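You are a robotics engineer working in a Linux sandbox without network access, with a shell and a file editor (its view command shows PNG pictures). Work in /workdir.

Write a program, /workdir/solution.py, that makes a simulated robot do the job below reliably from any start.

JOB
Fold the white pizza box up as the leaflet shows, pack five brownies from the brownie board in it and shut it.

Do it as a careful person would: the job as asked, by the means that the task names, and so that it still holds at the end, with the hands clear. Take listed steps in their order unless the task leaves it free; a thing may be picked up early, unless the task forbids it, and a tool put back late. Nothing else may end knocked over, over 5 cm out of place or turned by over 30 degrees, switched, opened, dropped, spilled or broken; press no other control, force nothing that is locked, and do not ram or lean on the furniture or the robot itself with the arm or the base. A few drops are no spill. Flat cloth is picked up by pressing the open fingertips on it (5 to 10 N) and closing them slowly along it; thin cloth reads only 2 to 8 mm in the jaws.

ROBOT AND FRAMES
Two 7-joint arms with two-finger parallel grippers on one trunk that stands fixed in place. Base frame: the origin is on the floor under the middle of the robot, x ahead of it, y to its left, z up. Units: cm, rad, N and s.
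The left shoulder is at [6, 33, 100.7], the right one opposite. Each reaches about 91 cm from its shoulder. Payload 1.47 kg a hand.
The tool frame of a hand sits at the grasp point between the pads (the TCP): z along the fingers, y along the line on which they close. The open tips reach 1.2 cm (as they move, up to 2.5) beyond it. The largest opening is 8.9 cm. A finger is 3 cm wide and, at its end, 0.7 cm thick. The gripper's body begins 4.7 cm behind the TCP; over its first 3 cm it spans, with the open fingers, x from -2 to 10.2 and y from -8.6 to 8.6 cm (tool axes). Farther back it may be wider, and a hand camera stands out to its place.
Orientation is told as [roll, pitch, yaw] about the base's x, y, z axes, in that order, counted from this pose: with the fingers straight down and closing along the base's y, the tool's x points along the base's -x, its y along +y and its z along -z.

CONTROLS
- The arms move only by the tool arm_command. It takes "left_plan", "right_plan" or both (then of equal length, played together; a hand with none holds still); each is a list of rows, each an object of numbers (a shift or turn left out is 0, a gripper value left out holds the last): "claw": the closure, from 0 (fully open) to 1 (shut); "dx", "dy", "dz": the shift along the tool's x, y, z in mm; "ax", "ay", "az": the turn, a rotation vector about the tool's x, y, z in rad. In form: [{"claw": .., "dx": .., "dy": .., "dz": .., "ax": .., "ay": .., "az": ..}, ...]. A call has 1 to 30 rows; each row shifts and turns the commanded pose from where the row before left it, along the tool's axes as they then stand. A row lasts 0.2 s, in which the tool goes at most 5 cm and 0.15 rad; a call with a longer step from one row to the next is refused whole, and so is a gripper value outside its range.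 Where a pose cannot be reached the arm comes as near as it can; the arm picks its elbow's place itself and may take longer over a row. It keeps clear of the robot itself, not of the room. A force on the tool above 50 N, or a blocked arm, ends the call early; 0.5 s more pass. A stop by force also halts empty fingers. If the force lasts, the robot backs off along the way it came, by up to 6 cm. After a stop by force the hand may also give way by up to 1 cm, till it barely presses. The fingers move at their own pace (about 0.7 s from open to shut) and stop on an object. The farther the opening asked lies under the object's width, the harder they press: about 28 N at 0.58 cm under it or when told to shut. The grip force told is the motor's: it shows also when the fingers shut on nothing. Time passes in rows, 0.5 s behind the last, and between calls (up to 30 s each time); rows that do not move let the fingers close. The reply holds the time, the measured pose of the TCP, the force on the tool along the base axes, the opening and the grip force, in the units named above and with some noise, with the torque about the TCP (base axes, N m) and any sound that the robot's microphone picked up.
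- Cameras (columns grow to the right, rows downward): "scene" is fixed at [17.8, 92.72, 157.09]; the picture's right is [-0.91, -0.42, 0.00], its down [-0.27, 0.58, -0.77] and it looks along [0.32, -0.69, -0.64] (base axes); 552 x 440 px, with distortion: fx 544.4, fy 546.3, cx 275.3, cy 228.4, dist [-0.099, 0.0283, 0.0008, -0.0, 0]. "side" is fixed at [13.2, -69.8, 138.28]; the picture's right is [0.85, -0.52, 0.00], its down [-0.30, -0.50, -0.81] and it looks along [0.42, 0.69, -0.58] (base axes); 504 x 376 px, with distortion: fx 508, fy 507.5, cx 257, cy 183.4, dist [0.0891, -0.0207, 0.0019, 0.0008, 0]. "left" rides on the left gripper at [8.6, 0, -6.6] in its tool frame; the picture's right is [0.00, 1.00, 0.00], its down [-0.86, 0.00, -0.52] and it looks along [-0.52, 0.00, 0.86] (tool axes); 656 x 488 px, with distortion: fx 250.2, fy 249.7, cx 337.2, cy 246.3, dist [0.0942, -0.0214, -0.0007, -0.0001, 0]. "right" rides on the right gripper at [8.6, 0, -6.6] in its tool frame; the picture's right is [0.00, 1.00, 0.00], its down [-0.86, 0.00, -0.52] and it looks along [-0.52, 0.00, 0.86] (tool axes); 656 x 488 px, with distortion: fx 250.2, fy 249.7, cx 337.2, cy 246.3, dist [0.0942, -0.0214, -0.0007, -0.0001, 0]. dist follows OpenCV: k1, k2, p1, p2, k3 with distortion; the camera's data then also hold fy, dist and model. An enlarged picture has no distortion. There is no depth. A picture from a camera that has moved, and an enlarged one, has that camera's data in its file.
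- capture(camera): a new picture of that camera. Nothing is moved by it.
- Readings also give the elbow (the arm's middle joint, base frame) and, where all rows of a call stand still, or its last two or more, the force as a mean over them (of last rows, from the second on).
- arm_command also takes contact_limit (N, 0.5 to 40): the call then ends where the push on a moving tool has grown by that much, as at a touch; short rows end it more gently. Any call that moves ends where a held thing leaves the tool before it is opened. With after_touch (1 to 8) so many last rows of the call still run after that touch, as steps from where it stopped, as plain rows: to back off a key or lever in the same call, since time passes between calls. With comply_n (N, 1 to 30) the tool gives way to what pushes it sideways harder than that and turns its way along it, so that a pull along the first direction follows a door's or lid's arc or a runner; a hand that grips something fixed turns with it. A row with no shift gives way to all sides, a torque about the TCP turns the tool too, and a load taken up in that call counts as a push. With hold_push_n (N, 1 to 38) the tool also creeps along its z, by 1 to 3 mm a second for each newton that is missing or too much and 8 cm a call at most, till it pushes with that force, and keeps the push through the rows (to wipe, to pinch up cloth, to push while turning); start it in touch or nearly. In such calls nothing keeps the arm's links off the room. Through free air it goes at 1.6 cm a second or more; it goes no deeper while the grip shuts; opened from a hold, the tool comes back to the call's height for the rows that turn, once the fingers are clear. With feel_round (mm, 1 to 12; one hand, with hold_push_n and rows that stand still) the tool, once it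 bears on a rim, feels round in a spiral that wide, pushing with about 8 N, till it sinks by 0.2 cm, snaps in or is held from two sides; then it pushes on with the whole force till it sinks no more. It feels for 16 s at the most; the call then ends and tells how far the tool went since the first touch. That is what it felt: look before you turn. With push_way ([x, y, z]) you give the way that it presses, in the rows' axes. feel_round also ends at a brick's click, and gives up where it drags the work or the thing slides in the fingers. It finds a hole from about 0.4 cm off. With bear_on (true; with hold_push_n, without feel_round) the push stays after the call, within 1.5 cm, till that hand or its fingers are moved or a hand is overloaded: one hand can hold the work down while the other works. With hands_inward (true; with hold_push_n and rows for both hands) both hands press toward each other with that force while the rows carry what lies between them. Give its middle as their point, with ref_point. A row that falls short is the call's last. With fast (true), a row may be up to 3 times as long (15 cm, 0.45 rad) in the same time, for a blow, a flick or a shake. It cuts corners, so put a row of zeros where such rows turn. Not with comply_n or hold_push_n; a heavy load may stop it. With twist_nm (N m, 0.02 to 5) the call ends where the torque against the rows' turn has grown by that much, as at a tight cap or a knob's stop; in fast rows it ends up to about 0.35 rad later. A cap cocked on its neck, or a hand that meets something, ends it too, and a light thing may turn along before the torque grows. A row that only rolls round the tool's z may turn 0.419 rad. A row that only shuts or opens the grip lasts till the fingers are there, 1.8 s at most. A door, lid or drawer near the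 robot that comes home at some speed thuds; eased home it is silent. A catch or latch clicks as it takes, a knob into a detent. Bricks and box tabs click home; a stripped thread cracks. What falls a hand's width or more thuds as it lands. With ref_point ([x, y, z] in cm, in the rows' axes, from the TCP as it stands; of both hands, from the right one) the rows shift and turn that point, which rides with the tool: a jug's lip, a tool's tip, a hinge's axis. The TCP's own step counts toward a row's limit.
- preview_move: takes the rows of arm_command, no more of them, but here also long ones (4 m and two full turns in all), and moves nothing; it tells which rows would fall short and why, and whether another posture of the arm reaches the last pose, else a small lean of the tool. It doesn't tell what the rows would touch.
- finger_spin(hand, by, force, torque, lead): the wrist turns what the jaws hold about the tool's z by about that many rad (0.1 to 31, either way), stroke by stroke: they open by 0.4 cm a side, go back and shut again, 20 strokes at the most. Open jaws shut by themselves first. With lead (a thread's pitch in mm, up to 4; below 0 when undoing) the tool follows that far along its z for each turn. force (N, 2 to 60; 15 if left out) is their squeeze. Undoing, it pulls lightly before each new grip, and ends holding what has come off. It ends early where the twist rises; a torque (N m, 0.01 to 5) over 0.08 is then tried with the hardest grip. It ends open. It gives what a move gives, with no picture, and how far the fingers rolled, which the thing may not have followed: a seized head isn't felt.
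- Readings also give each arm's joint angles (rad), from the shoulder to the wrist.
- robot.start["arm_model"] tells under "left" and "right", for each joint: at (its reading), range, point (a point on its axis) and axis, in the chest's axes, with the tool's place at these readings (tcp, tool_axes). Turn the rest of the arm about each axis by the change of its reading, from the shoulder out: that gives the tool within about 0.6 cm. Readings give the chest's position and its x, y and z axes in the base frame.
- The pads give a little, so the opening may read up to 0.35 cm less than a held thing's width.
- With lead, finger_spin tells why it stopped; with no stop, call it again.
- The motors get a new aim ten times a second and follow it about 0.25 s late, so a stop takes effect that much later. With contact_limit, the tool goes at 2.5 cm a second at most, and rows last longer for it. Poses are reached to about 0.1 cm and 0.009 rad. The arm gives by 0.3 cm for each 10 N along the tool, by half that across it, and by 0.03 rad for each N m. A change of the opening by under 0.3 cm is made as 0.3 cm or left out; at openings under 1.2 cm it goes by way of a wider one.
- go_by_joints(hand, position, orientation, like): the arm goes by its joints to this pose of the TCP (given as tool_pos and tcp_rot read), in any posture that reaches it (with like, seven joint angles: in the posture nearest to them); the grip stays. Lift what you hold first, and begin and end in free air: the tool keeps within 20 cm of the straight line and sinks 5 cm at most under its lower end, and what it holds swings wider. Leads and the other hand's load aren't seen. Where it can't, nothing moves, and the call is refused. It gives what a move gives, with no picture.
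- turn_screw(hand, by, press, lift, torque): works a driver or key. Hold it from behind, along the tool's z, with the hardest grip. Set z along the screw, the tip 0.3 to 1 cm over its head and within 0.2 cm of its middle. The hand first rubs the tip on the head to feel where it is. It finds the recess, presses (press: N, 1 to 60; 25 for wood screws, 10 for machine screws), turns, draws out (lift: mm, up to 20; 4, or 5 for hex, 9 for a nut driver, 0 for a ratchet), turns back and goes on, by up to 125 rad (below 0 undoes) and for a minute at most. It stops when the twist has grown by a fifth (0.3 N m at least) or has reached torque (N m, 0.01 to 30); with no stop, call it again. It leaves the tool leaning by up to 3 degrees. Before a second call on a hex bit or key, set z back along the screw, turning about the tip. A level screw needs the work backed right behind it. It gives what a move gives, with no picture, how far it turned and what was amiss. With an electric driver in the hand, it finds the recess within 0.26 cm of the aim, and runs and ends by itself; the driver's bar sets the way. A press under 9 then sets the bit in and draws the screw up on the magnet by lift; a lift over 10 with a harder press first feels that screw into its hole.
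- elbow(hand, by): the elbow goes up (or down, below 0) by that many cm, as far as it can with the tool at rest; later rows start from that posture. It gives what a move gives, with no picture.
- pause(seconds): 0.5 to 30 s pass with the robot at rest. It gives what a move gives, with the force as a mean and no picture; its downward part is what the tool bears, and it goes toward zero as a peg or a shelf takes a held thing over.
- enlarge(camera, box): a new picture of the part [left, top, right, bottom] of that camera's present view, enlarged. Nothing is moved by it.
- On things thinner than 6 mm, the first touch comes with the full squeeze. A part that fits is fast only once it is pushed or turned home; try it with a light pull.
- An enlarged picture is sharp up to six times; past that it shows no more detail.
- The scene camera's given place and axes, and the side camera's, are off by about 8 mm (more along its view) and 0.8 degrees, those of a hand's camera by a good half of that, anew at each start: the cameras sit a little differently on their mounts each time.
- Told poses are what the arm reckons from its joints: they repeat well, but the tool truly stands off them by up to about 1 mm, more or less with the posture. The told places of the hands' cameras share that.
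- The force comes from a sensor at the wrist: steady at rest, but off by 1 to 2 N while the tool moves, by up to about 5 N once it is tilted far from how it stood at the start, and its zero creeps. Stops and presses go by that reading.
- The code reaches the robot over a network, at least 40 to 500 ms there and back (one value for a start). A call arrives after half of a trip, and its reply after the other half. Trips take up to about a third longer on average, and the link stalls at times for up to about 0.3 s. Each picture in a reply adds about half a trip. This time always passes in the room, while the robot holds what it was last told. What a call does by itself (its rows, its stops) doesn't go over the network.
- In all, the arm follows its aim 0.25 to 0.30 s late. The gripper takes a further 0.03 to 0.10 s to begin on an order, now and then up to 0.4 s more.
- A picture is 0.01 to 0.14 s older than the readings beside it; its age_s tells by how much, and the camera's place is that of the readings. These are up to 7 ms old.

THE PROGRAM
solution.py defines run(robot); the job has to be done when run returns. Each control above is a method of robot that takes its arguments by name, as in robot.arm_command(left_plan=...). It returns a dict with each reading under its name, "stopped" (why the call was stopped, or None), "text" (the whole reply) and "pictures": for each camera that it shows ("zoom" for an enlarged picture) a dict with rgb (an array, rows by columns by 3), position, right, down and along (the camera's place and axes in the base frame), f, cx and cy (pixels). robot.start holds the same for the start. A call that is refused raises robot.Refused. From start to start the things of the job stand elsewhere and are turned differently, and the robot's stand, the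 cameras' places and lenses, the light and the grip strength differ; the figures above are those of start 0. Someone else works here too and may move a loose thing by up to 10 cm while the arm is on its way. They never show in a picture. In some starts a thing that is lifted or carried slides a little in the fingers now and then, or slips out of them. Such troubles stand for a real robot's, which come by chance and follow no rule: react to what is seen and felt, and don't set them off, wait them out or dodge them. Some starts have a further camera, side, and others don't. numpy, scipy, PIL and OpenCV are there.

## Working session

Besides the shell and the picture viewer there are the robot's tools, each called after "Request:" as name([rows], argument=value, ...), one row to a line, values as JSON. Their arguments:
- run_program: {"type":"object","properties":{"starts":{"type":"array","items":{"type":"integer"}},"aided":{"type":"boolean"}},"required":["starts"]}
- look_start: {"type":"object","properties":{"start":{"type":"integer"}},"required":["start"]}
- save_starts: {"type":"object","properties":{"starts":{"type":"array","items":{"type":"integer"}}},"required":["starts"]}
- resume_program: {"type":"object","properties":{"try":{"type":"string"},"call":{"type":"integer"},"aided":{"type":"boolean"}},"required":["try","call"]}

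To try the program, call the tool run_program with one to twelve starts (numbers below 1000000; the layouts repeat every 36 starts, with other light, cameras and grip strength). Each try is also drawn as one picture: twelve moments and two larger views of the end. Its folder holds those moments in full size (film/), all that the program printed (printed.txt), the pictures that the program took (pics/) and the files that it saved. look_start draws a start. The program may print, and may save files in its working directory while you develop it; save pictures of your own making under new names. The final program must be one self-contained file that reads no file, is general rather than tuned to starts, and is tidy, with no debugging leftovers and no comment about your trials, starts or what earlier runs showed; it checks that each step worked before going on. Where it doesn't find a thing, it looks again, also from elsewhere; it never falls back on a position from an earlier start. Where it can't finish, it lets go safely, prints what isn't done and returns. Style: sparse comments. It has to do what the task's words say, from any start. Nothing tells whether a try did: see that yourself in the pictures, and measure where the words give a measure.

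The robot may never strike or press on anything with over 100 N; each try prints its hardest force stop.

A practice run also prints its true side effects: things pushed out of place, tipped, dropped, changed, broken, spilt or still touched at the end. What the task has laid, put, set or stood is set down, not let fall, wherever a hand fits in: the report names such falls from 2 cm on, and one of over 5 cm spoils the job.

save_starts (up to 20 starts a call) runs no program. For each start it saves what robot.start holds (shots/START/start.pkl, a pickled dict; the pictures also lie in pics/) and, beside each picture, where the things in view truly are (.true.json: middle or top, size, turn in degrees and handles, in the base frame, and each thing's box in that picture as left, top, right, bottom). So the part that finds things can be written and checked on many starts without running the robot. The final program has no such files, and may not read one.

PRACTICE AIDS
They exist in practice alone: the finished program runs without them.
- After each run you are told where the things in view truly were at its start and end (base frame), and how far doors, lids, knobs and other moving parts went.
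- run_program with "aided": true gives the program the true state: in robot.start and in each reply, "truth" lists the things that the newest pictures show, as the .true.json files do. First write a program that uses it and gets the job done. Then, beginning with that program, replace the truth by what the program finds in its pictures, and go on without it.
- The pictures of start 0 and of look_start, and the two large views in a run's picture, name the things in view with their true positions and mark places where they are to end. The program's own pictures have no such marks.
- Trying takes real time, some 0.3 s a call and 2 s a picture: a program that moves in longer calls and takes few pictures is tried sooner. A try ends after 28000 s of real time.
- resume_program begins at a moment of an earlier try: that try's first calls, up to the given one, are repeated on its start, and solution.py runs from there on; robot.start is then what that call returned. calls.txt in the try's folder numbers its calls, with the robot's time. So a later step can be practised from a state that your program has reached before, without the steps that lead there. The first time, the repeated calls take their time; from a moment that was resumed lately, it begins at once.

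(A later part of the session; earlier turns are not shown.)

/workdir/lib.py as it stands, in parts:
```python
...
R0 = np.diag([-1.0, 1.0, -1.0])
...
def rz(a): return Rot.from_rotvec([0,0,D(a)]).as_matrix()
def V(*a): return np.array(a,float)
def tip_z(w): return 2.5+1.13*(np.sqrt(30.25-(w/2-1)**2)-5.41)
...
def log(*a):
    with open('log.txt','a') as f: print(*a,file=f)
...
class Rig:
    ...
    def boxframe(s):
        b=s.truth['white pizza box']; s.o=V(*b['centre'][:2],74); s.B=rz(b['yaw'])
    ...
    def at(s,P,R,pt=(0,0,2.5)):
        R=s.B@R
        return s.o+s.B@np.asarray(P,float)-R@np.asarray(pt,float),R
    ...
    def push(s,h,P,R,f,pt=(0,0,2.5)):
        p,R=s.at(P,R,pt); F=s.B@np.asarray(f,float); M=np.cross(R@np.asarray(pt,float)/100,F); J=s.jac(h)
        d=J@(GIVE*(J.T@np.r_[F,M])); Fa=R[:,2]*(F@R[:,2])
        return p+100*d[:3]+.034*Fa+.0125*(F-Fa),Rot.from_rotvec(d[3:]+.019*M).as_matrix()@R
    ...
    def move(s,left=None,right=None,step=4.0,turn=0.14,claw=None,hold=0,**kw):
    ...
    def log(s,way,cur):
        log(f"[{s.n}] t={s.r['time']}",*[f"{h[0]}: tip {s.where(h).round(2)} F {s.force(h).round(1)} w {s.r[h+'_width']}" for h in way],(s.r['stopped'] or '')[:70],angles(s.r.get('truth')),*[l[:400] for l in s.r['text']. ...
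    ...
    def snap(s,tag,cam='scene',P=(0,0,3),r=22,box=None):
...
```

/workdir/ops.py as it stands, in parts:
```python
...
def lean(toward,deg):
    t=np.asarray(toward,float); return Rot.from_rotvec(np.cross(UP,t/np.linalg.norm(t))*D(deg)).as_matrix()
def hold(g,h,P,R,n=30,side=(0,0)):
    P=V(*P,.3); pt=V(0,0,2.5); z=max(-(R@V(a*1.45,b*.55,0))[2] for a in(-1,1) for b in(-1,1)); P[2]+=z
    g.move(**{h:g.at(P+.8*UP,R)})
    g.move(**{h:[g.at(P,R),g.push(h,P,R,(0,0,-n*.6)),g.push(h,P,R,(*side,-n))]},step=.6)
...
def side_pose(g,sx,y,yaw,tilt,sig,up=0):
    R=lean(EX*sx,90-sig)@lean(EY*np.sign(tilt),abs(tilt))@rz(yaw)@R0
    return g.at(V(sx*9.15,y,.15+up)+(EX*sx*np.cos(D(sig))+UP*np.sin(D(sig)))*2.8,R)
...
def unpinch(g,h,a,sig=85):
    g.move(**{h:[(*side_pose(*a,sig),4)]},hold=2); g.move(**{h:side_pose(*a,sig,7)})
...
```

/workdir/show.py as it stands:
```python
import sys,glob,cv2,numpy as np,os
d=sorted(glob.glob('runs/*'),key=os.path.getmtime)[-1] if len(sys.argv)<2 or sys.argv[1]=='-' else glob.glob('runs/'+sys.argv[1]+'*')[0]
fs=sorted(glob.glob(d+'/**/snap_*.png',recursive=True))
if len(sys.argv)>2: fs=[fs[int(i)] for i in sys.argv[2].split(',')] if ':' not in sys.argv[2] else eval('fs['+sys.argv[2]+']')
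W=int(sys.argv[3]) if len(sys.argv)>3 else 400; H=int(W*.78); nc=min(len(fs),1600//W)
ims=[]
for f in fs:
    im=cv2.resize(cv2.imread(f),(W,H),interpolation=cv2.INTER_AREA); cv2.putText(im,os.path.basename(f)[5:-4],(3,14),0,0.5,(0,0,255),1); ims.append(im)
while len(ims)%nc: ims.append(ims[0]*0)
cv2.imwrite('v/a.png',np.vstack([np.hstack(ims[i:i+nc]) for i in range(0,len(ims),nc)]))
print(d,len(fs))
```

Request:
resume_program(try="024_start24", call=54, aided=true)

```text
start 24: the program ran to its end; ended at 137 s after 20 calls; force stops 0; side effects: sale box inner is still touched; sale box right side is still touched; picture: runs/025_start24/film.png
truly, at the start (base frame, cm): white pizza box middle [52.1, 10.0, 74.1], turned 0.0 degrees; brownie middle [64.8, -31.1, 75.9], turned 97.0 degrees; white pizza box inside top [52.1, 10.1, 74.3], turned 0.0 degrees; brownie middle [63.6, -23.8, 75.9], turned 105.0 degrees; brownie middle [56.5, -32.5, 75.9], turned 96.0 degrees; brownie middle [47.5, -30.3, 75.9], turned 100.0 degrees; brownie middle [55.2, -25.2, 75.9], turned 102.0 degrees; white pizza box left side middle [40.4, 9.9, 74.1], turned to 0.0 degrees (shut 90.0, open 0.0); white pizza box left back ear middle [40.4, 22.1, 74.1], turned to 0.0 degrees (shut 90.0, open 0.0); white pizza box left front ear middle [40.5, -2.3, 74.1], turned to -0.0 degrees (shut 90.0, open 0.0); white pizza box back wall middle [52.1, 22.2, 74.1], turned to -0.0 degrees (shut 90.0, open 0.0); white pizza box front wall middle [52.2, -2.3, 74.1], turned to -0.0 degrees (shut 90.0, open 0.0); white pizza box wall top middle [52.2, -5.1, 74.1], turned to -0.0 degrees (shut 90.0, open 0.0); white pizza box right side middle [63.8, 10.0, 74.1], turned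 to 0.0 degrees (shut 90.0, open 0.0); white pizza box inner wall middle [52.2, -8.0, 74.1], turned to 0.0 degrees (shut 90.0, open 0.0); white pizza box right back ear middle [63.8, 22.2, 74.1], turned to 0.0 degrees (shut 90.0, open 0.0)
truly, at the end (base frame, cm): white pizza box middle [51.7, 8.8, 74.1], turned 2.0 degrees; brownie middle [64.8, -31.1, 75.9], turned 97.0 degrees; white pizza box inside top [51.7, 8.9, 74.3], turned 2.0 degrees; brownie middle [63.6, -23.8, 75.9], turned 105.0 degrees; brownie middle [56.5, -32.5, 75.9], turned 96.0 degrees; brownie middle [47.5, -30.3, 75.9], turned 100.0 degrees; brownie middle [55.2, -25.2, 75.9], turned 102.0 degrees; white pizza box left front ear middle [45.8, -0.8, 76.7], turned to 89.5 degrees (shut 90.0, open 0.0); white pizza box inner wall middle [52.0, 0.6, 76.8], turned to 63.9 degrees (shut 90.0, open 0.0); white pizza box right back ear middle [60.5, 21.2, 76.7], turned to -1.1 degrees (shut 90.0, open 0.0); white pizza box front wall middle [52.0, -0.9, 76.7], turned to 88.8 degrees (shut 90.0, open 0.0); white pizza box wall top middle [52.0, -0.6, 79.2], turned to 95.9 degrees (shut 90.0, open 0.0); white pizza box right side middle [60.9, 9.1, 76.7], turned to 89.8 degrees (shut 90.0, open 0.0); white pizza box left side middle [42.6, 8.5, 76.7], turned to 89.9 degrees (shut 90.0, open 0.0); white pizza box back wall middle [51.3, 21.0, 74.1], turned to 0.0 degrees (shut 90.0, open 0.0); white pizza box right front ear middle [58.2, -0.4, 76.7], turned to 89.5 degrees (shut 90.0, open 0.0)
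truly, parts that move: white pizza box left side turns from 90 (shut) to 0 (open) degrees: 0 at the start, 0 to 90 on the way, 89.9 at the end; white pizza box left back ear turns from 90 (shut) to 0 (open) degrees: 0 at the start, 0 to 0.7 on the way, 0.7 at the end; white pizza box left front ear turns from 90 (shut) to 0 (open) degrees: -0 at the start, -0 to 91.3 on the way, 89.5 at the end; white pizza box back wall turns from 90 (shut) to 0 (open) degrees: -0 at the start, -0.8 to -0 on the way, 0 at the end; white pizza box front wall turns from 90 (shut) to 0 (open) degrees: -0 at the start, -0.1 to 90.5 on the way, 88.8 at the end; white pizza box wall top turns from 90 (shut) to 0 (open) degrees: -0 at the start, -0 to 96.5 on the way, 95.9 at the end; white pizza box right side turns from 90 (shut) to 0 (open) degrees: 0 at the start, 0 to 89.9 on the way, 89.8 at the end; white pizza box inner wall turns from 90 (shut) to 0 (open) degrees: 0 at the start, -0.1 to 63.9 on the way, 63.9 at the end
```

```bash
cd /workdir; ./L | cut -c1-330; python3 show.py
```

```text
[55] t=110.7 l: tip [-0.16  0.2  10.01] F [ 1.5  0.  -0.9] w 0.0  iw=15 lfe=84 ls=78 rfe=81 rs=78 wt=6
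[56] t=114.4 l: tip [9.55 5.15 2.95] F [ 1.8 -0.1 -1.4] w 4.0  iw=15 lfe=84 rbe=-1 rfe=81 rs=78 wt=6
[57] t=116.2 l: tip [9.47 5.16 2.9 ] F [ 1.5  0.3 -1.6] w 0.29  iw=15 lfe=84 rbe=-1 rfe=81 rs=80 wt=6
[58] t=118.7 r: tip [ -6.93 -22.86  -1.11] F [ 0.   0.3 -0.3] w 8.9  iw=15 lfe=84 rbe=-1 rfe=81 rs=80 wt=6
[59] t=124.9 r: tip [-7.92 -9.58  4.96] F [ 0.6 -0.8  3.4] w 8.9  fw=65 iw=33 lfe=84 ls=78 rbe=-1 rfe=83 rs=79 wt=21
[60] t=126.1 l: tip [9.28 5.37 3.04] F [ 4.3  2.1 -1.2] w 0.29 r: tip [-6.09 -9.46  4.78] F [-3.2 -0.9  2.2] w 8.93  bw=-1 fw=76 iw=28 lfe=87 ls=84 rbe=-1 rfe=89 rs=89 wt=17
[61] SNAP f90 bw=-1 fw=76 iw=27 lfe=87 ls=84 rbe=-1 rfe=89 rs=89 wt=17 [([51.8, 9.7, 74.2], 0.0, 0)]
[62] t=127.6 r: tip [-6.06 -7.91  4.75] F [-2.  -1.1  1.8] w 8.93  bw=-1 fw=87 iw=25 lfe=89 ls=86 rbe=-1 rfe=89 rs=89 wt=16
[63] t=128.8 r: tip [-5.37 -6.68  4.29] F [-2.6 -2.3  3.3] w 8.9  fw=90 iw=34 lfe=91 ls=86 rbe=-1 rfe=90 rs=89 wt=26
[64] t=130.3 r: tip [-4.73 -5.07  3.34] F [-1.1 -2.1  3.8] w 8.93  fw=90 iw=34 lfe=91 ls=87 rbe=-1 rfe=90 rs=89 wt=56
[65] t=131.6 r: tip [-4.89 -4.    2.22] F [-1.7 -0.6  3.5] w 8.99  fw=90 iw=32 lfe=90 ls=90 rbe=-1 rfe=90 rs=89 wt=84
[66] SNAP roll fw=90 iw=32 lfe=90 ls=90 rbe=-1 rfe=90 rs=89 wt=84 [([51.6, 9.5, 74.2], 0.0, 0)]
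[67] t=133.2 r: tip [-4.91 -5.09  0.93] F [0.2 2.9 2.7] w 8.99  fw=90 iw=43 lfe=90 ls=90 rbe=-1 rfe=90 rs=90 wt=96
[68] t=134.3 r: tip [-4.93 -6.09  0.38] F [-0.3  3.4  2. ] w 8.96  fw=90 iw=58 lfe=90 ls=90 rbe=-1 rfe=90 rs=90 wt=96
[69] SNAP roll fw=90 iw=58 lfe=90 ls=90 rbe=-1 rfe=90 rs=90 wt=96 [([51.7, 9.2, 74.2], 1.0, 0)]
[70] t=135.5 r: tip [-4.95 -6.61  0.35] F [0.  6.6 3. ] w 8.93  fw=90 iw=62 lfe=90 ls=90 rbe=-1 rfe=90 rs=90 wt=96
[71] t=136.3 r: tip [-4.99 -6.88  0.35] F [0.4 7.8 2.8] w 8.93  fw=89 iw=64 lfe=90 ls=90 rbe=-1 rfe=90 rs=90 wt=96
[73] SNAP end fw=89 iw=64 lfe=90 ls=90 rbe=-1 rfe=90 rs=90 wt=96 [([51.7, 8.8, 74.1], 2.0, 0)]
[74] SNAP end fw=89 iw=64 lfe=90 ls=90 rbe=-1 rfe=90 rs=90 wt=96 [([51.7, 8.8, 74.1], 2.0, 0)]
runs/025_start24 5
```

```bash
cd /workdir && cat > e.py <<'E'
def run(robot):
    np.set_printoptions(suppress=True,linewidth=200)
    g=Rig(robot); a=(g,1,5,90,35)
    def S(psi,x,y,z):
        R=rz(90+psi)@R0; k=np.sign((rz(90)@R0)[0,1])
        c=[R@V(i*1.45,k*j,1.2) for i in(-1,1) for j in(4.45,5.1)]; m=R@V(0,k*4.7,1.2)
        return g.at((x-m[0],y-min(p[1] for p in c),z+1.2),R,(0,0,0))
    g.move(right=[S(0,-3.5,-5.6,3.1)]+[S(p,-3.5,-5.6,3.1) for p in(15,30,45,60,75,90)],step=2)
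    g.snap('swing',cam='right')
    R=rz(180)@R0
    def Pn(w,yin,z): return (*g.at((-3.5,yin-w/2,z),R,(0,0,tip_z(w))),w)
    for w,y,z in((6.5,-6.,2.6),(4.5,-6.6,2.0),(3.2,-7.2,1.6),(2.4,-7.45,1.5)):
        g.move(right=Pn(w,y,z),hold=2)
    g.move(left=(*side_pose(*a,89),3),hold=2)
    for w,y,z in((1.8,-8.,1.5),(1.2,-8.6,1.5),(0,-9.3,1.5)):
        g.move(right=Pn(w,y,z),hold=3); log(g.r['right_grip_force'])
    g.snap('end',cam='left'); g.snap('end',cam='right')
    g.move(right=Pn(4,-7.3,1.5),hold=3)
E
./B 025 65
```

```text
Tue Dec 29 02:08:35 2026
```

Request:
resume_program(try="025_start24", call=65, aided=true)

```text
start 24: the program ran to its end; ended at 149 s after 13 calls; force stops 0; side effects: sale box inner is still touched; picture: runs/026_start24/film.png
truly, at the start (base frame, cm): white pizza box middle [52.1, 10.0, 74.1], turned 0.0 degrees; brownie middle [64.8, -31.1, 75.9], turned 97.0 degrees; white pizza box inside top [52.1, 10.1, 74.3], turned 0.0 degrees; brownie middle [63.6, -23.8, 75.9], turned 105.0 degrees; brownie middle [56.5, -32.5, 75.9], turned 96.0 degrees; brownie middle [47.5, -30.3, 75.9], turned 100.0 degrees; brownie middle [55.2, -25.2, 75.9], turned 102.0 degrees; white pizza box left side middle [40.4, 9.9, 74.1], turned to 0.0 degrees (shut 90.0, open 0.0); white pizza box left back ear middle [40.4, 22.1, 74.1], turned to 0.0 degrees (shut 90.0, open 0.0); white pizza box left front ear middle [40.5, -2.3, 74.1], turned to -0.0 degrees (shut 90.0, open 0.0); white pizza box back wall middle [52.1, 22.2, 74.1], turned to -0.0 degrees (shut 90.0, open 0.0); white pizza box front wall middle [52.2, -2.3, 74.1], turned to -0.0 degrees (shut 90.0, open 0.0); white pizza box wall top middle [52.2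, -5.1, 74.1], turned to -0.0 degrees (shut 90.0, open 0.0); white pizza box right side middle [63.8, 10.0, 74.1], turned to 0.0 degrees (shut 90.0, open 0.0); white pizza box inner wall middle [52.2, -8.0, 74.1], turned to 0.0 degrees (shut 90.0, open 0.0); white pizza box right back ear middle [63.8, 22.2, 74.1], turned to 0.0 degrees (shut 90.0, open 0.0)
truly, at the end (base frame, cm): white pizza box middle [52.0, 8.8, 74.2], turned 0.0 degrees; brownie middle [64.8, -31.1, 75.9], turned 97.0 degrees; white pizza box inside top [52.0, 9.0, 74.3], turned 0.0 degrees; brownie middle [63.6, -23.8, 75.9], turned 105.0 degrees; brownie middle [56.5, -32.5, 75.9], turned 96.0 degrees; brownie middle [47.5, -30.3, 75.9], turned 100.0 degrees; brownie middle [55.2, -25.2, 75.9], turned 102.0 degrees; white pizza box inner wall middle [52.0, 1.1, 77.3], turned to 60.7 degrees (shut 90.0, open 0.0); white pizza box wall top middle [52.0, -0.7, 79.3], turned to 85.7 degrees (shut 90.0, open 0.0); white pizza box front wall middle [52.0, -0.9, 76.7], turned to 87.8 degrees (shut 90.0, open 0.0); white pizza box right back ear middle [61.2, 21.0, 76.7], turned to -1.1 degrees (shut 90.0, open 0.0); white pizza box right side middle [61.1, 8.9, 76.7], turned to 89.1 degrees (shut 90.0, open 0.0); white pizza box right front ear middle [58.2, -0.5, 76.7], turned to 89.4 degrees (shut 90.0, open 0.0); white pizza box left side middle [42.8, 8.8, 76.7], turned to 89.1 degrees (shut 90.0, open 0.0); white pizza box back wall middle [51.9, 21.1, 74.1], turned to -0.0 degrees (shut 90.0, open 0.0); white pizza box right lid wing middle [62.6, 33.1, 74.2], turned to 0.1 degrees (shut 90.0, open 0.0)
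truly, parts that move: white pizza box left side turns from 90 (shut) to 0 (open) degrees: 0 at the start, 0 to 90 on the way, 89.1 at the end; white pizza box left back ear turns from 90 (shut) to 0 (open) degrees: 0 at the start, 0 to 0 on the way, 0 at the end; white pizza box left front ear turns from 90 (shut) to 0 (open) degrees: -0 at the start, -0 to 91.3 on the way, 89.4 at the end; white pizza box back wall turns from 90 (shut) to 0 (open) degrees: -0 at the start, -0.8 to -0 on the way, -0 at the end; white pizza box front wall turns from 90 (shut) to 0 (open) degrees: -0 at the start, -0 to 90.5 on the way, 87.8 at the end; white pizza box wall top turns from 90 (shut) to 0 (open) degrees: -0 at the start, -0 to 96.7 on the way, 85.7 at the end; white pizza box right side turns from 90 (shut) to 0 (open) degrees: 0 at the start, 0 to 90 on the way, 89.1 at the end; white pizza box inner wall turns from 90 (shut) to 0 (open) degrees: 0 at the start, 0 to 69.6 on the way, 60.7 at the end
```

```bash
cd /workdir; ./L | cut -c1-330; python3 show.py
```

```text
[66] t=135.0 r: tip [ -3.57 -10.09   1.78] F [-0.9  1.1  2. ] w 8.9  fw=87 iw=31 lfe=89 ls=89 rbe=-1 rfe=89 rs=89 wt=92
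[67] SNAP swing fw=87 iw=31 lfe=89 ls=89 rbe=-1 rfe=89 rs=89 wt=92 [([51.7, 9.3, 74.2], 1.0, 0)]
[68] t=136.5 r: tip [-3.57 -9.27  2.19] F [-0.1  2.4  1.4] w 6.56  fw=88 iw=36 lfe=90 ls=89 rbe=-1 rfe=89 rs=89 wt=93
[69] t=137.7 r: tip [-3.51 -8.91  2.  ] F [-0.4  1.5  3.1] w 4.51  fw=88 iw=45 lfe=90 ls=90 rbe=-1 rfe=90 rs=90 wt=95
[70] t=139.0 r: tip [-3.54 -8.76  1.72] F [-0.6  2.9  2.6] w 3.26  fw=88 iw=51 lfe=90 ls=90 rbe=-1 rfe=90 rs=90 wt=96
[71] t=140.3 r: tip [-3.55 -8.79  1.62] F [-1.   0.7  2.8] w 2.56  fw=89 iw=60 lfe=90 ls=90 rbe=-1 rfe=90 rs=90 wt=96
[72] t=141.7 l: tip [9.09 5.16 2.99] F [ 1.7 -0.1 -1.2] w 3.01  fw=89 iw=60 lfe=90 ls=90 rbe=-1 rfe=90 rs=90 wt=97
[73] t=143.2 r: tip [-3.55 -8.99  1.59] F [-0.4  0.9  1.8] w 2.27  fw=89 iw=64 lfe=90 ls=90 rbe=-1 rfe=90 rs=90 wt=96
10.9
[74] t=144.6 r: tip [-3.53 -9.22  1.59] F [0.  1.5 2.1] w 2.18  fw=89 iw=69 lfe=90 ls=90 rbe=-1 rfe=90 rs=90 wt=93
19.5
[75] t=146.1 r: tip [-3.53 -9.23  1.59] F [-0.2  1.6  4. ] w 2.18  fw=89 iw=69 lfe=90 ls=89 rbe=-1 rfe=90 rs=89 wt=92
18.9
[76] SNAP end fw=89 iw=69 lfe=90 ls=89 rbe=-1 rfe=90 rs=89 wt=92 [([51.9, 9.0, 74.1], 0.0, 0)]
[77] SNAP end fw=89 iw=70 lfe=90 ls=89 rbe=-1 rfe=90 rs=89 wt=92 [([51.9, 9.0, 74.1], 0.0, 0)]
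[78] t=148.8 r: tip [-3.51 -9.19  1.65] F [-0.5  1.   1.3] w 4.03  fw=88 iw=61 lfe=89 ls=89 rbe=-1 rfe=89 rs=89 wt=86
runs/026_start24 3
```

```bash
cd /workdir && cat > e.py <<'E'
def run(robot):
    np.set_printoptions(suppress=True,linewidth=200)
    g=Rig(robot); a=(g,1,5,90,35)
    unpinch(g,'left',a,89); g.boxframe()
    LH=lean((0,1,0),30)@rz(0)@R0
    g.move(left=(*g.at((0,3.5,10),LH),0))
    hold(g,'left',(0,3.5),LH,35,(0,5))
    R=rz(90)@R0; k=np.sign(R[0,1]); pt=V(1.45,k*4.7,1.2)
    def A(y,z,f=0,up=0): return g.push('right',(0,y,z),R,(0,-f,up),pt)
    g.move(right=[A(-5.9,2.5,2,-3),A(-6.6,1.4,3,-2),A(-6.9,.8,4,-1)],step=1)
    for y,z,f in ((-7.4,1.,9),(-7.8,1.2,12),(-8.2,1.4,15),(-8.6,1.6,17),(-8.85,1.7,19),(-8.85,1.5,10)):
        g.move(right=A(y,z,f,f*.35))
    g.snap('end',cam='left')
    g.move(right=A(-7,1.5)); g.move(right=A(-4,1.5))
    g.snap('end',cam='left')
E
./B 025 65
```

```text
Tue Dec 29 02:13:00 2026
```

Request:
resume_program(try="025_start24", call=65, aided=true)

```text
start 24: the program ran to its end; ended at 150 s after 16 calls; force stops 1, the hardest at 50 N; side effects: sale box is still touched; sale box left side is still touched; picture: runs/027_start24/film.png
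truly, at the start (base frame, cm): white pizza box middle [52.1, 10.0, 74.1], turned 0.0 degrees; brownie middle [64.8, -31.1, 75.9], turned 97.0 degrees; white pizza box inside top [52.1, 10.1, 74.3], turned 0.0 degrees; brownie middle [63.6, -23.8, 75.9], turned 105.0 degrees; brownie middle [56.5, -32.5, 75.9], turned 96.0 degrees; brownie middle [47.5, -30.3, 75.9], turned 100.0 degrees; brownie middle [55.2, -25.2, 75.9], turned 102.0 degrees; white pizza box left side middle [40.4, 9.9, 74.1], turned to 0.0 degrees (shut 90.0, open 0.0); white pizza box left back ear middle [40.4, 22.1, 74.1], turned to 0.0 degrees (shut 90.0, open 0.0); white pizza box left front ear middle [40.5, -2.3, 74.1], turned to -0.0 degrees (shut 90.0, open 0.0); white pizza box back wall middle [52.1, 22.2, 74.1], turned to -0.0 degrees (shut 90.0, open 0.0); white pizza box front wall middle [52.2, -2.3, 74.1], turned to -0.0 degrees (shut 90.0, open 0.0); white pizza box wall top middle [52.2, -5.1, 74.1], turned to -0.0 degrees (shut 90.0, open 0.0); white pizza box right side middle [63.8, 10.0, 74.1], turned to 0.0 degrees (shut 90.0, open 0.0); white pizza box inner wall middle [52.2, -8.0, 74.1], turned to 0.0 degrees (shut 90.0, open 0.0); white pizza box right back ear middle [63.8, 22.2, 74.1], turned to 0.0 degrees (shut 90.0, open 0.0)
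truly, at the end (base frame, cm): white pizza box middle [52.3, 6.4, 74.1], turned 1.0 degrees; brownie middle [64.8, -31.1, 75.9], turned 97.0 degrees; white pizza box inside top [52.3, 6.6, 74.3], turned 1.0 degrees; brownie middle [63.6, -23.8, 75.9], turned 105.0 degrees; brownie middle [56.5, -32.5, 75.9], turned 96.0 degrees; brownie middle [47.5, -30.3, 75.9], turned 100.0 degrees; brownie middle [55.2, -25.2, 75.9], turned 102.0 degrees; white pizza box left side middle [42.9, 6.2, 76.7], turned to 85.0 degrees (shut 90.0, open 0.0); white pizza box back wall middle [52.0, 18.6, 74.1], turned to 0.0 degrees (shut 90.0, open 0.0); white pizza box left back ear middle [42.7, 18.4, 76.7], turned to 0.7 degrees (shut 90.0, open 0.0); white pizza box left front ear middle [46.0, -3.3, 76.9], turned to 84.5 degrees (shut 90.0, open 0.0); white pizza box right back ear middle [61.8, 18.8, 76.6], turned to -1.1 degrees (shut 90.0, open 0.0); white pizza box front wall middle [52.5, -4.9, 76.2], turned to 51.5 degrees (shut 90.0, open 0.0); white pizza box right side middle [62.0, 6.6, 76.7], turned to 78.4 degrees (shut 90.0, open 0.0); white pizza box inner wall middle [52.5, -4.4, 80.4], turned to 33.0 degrees (shut 90.0, open 0.0); white pizza box wall top middle [52.6, -6.4, 78.5], turned to 54.4 degrees (shut 90.0, open 0.0)
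truly, parts that move: white pizza box left side turns from 90 (shut) to 0 (open) degrees: 0 at the start, 0 to 90 on the way, 85 at the end; white pizza box left back ear turns from 90 (shut) to 0 (open) degrees: 0 at the start, 0 to 0.7 on the way, 0.7 at the end; white pizza box left front ear turns from 90 (shut) to 0 (open) degrees: -0 at the start, -0 to 90 on the way, 84.5 at the end; white pizza box back wall turns from 90 (shut) to 0 (open) degrees: -0 at the start, -0.5 to -0 on the way, 0 at the end; white pizza box front wall turns from 90 (shut) to 0 (open) degrees: -0 at the start, -0 to 90.5 on the way, 51.5 at the end; white pizza box wall top turns from 90 (shut) to 0 (open) degrees: -0 at the start, -0 to 97.5 on the way, 54.4 at the end; white pizza box right side turns from 90 (shut) to 0 (open) degrees: 0 at the start, 0 to 90 on the way, 78.4 at the end; white pizza box inner wall turns from 90 (shut) to 0 (open) degrees: 0 at the start, 0 to 64.4 on the way, 33 at the end
```

```bash
cd /workdir; ./L | cut -c1-330; python3 show.py
```

```text
[66] t=133.2 l: tip [9.05 5.16 2.98] F [ 1.7  0.  -1.1] w 4.0  fw=90 iw=32 lfe=90 ls=90 rbe=-1 rfe=90 rs=89 wt=84
[67] t=134.4 l: tip [9.09 5.15 9.96] F [ 1.6  0.1 -1.5] w 4.0  fw=90 iw=32 lfe=90 ls=90 rbe=-1 rfe=90 rs=89 wt=84
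[68] t=137.5 l: tip [-0.13  3.56  9.99] F [ 1.2 -0.1 -1.3] w 0.0  fw=90 iw=32 lbe=1 lfe=90 ls=89 rfe=90 rs=89 wt=86
[69] t=138.9 l: tip [-0.08  3.7   1.32] F [ 1.5  0.  -0.8] w 0.0  fw=90 iw=32 lbe=1 lfe=90 ls=89 rbe=-1 rs=89 wt=87
[70] t=140.9 l: tip [-0.16  3.66  0.28] F [ 2.  -5.3 32.3] w 0.0  fw=90 iw=32 lbe=1 lfe=90 ls=89 rbe=-1 rs=89 wt=87
[71] t=142.6 r: tip [-4.75 -5.7  -0.49] F [0.  2.8 3.4] w 8.99  fw=90 iw=60 lbe=1 lfe=90 ls=90 rfe=90 rs=90 wt=98
[72] t=143.5 r: tip [-4.87 -5.93 -0.24] F [-2.  10.3 -0.1] w 8.9  fw=89 iw=64 lbe=1 lfe=90 ls=90 rfe=90 rs=90 wt=96
[73] t=144.3 r: tip [-5.05 -6.06 -0.06] F [-3.2 16.6 -2.6] w 8.8  fw=89 iw=64 lbe=1 lfe=90 ls=90 rfe=90 rs=90 wt=96
[74] t=145.3 r: tip [-5.02 -6.05  0.18] F [-0.4  1.5  1.5] w 8.9 stopped in row 1 (left hand): the force on the tool passed its limit a fw=88 iw=58 lbe=1 lfe=90 ls=90 rbe=-1 rs=90 wt=94 stops so far: 1, the hardest at 50 N
[75] t=146.2 r: tip [-4.14 -8.53  0.43] F [-0.3  2.9  0.6] w 8.9  fw=89 iw=62 lbe=1 lfe=90 ls=90 rbe=-1 rfe=90 wt=94 stops so far: 1, the hardest at 50 N
[76] t=147.3 r: tip [-4.11 -8.92  0.56] F [-0.6  3.4  0.6] w 8.9  fw=89 iw=62 lbe=1 lfe=90 ls=90 rbe=-1 rfe=90 wt=94 stops so far: 1, the hardest at 50 N
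[77] t=148.1 r: tip [-4.38 -8.29  0.3 ] F [0.1 2.2 0.7] w 8.9  fw=88 iw=57 lbe=1 lfe=90 ls=90 rbe=-1 rfe=90 wt=93 stops so far: 1, the hardest at 50 N
[78] SNAP end fw=88 iw=57 lbe=1 lfe=90 ls=90 rbe=-1 rs=90 wt=93 [([52.3, 6.3, 74.1], 1.0, 0)]
[79] t=149.3 r: tip [-4.63 -5.74  0.11] F [-0.3  0.1 -0.3] w 8.9  fw=52 iw=33 lbe=1 lfe=85 ls=84 rbe=-1 rs=78 wt=54 stops so far: 1, the hardest at 50 N
[80] t=150.2 r: tip [-4.62 -2.76  0.11] F [-0.7 -0.1  0.2] w 8.9  fw=52 iw=33 lbe=1 lfe=84 ls=85 rbe=-1 rs=78 wt=54 stops so far: 1, the hardest at 50 N
[81] SNAP end fw=52 iw=33 lbe=1 lfe=84 ls=85 rbe=-1 rs=78 wt=54 [([52.3, 6.4, 74.1], 1.0, 0)]
runs/027_start24 2
```

```bash
cd /workdir && python3 -c "
import cv2,numpy as np,glob
f=sorted(glob.glob('runs/026*/snap*'))+sorted(glob.glob('runs/027*/snap*'))
print(f)
ims=[cv2.imread(x) for x in (f[1],f[2],f[3],f[4])]
cv2.imwrite('v/a.png',np.vstack([np.hstack(ims[:2]),np.hstack(ims[2:])]))
"
```

```text
['runs/026_start24/snap_067_swing.png', 'runs/026_start24/snap_076_end.png', 'runs/026_start24/snap_077_end.png', 'runs/027_start24/snap_078_end.png', 'runs/027_start24/snap_081_end.png']
```

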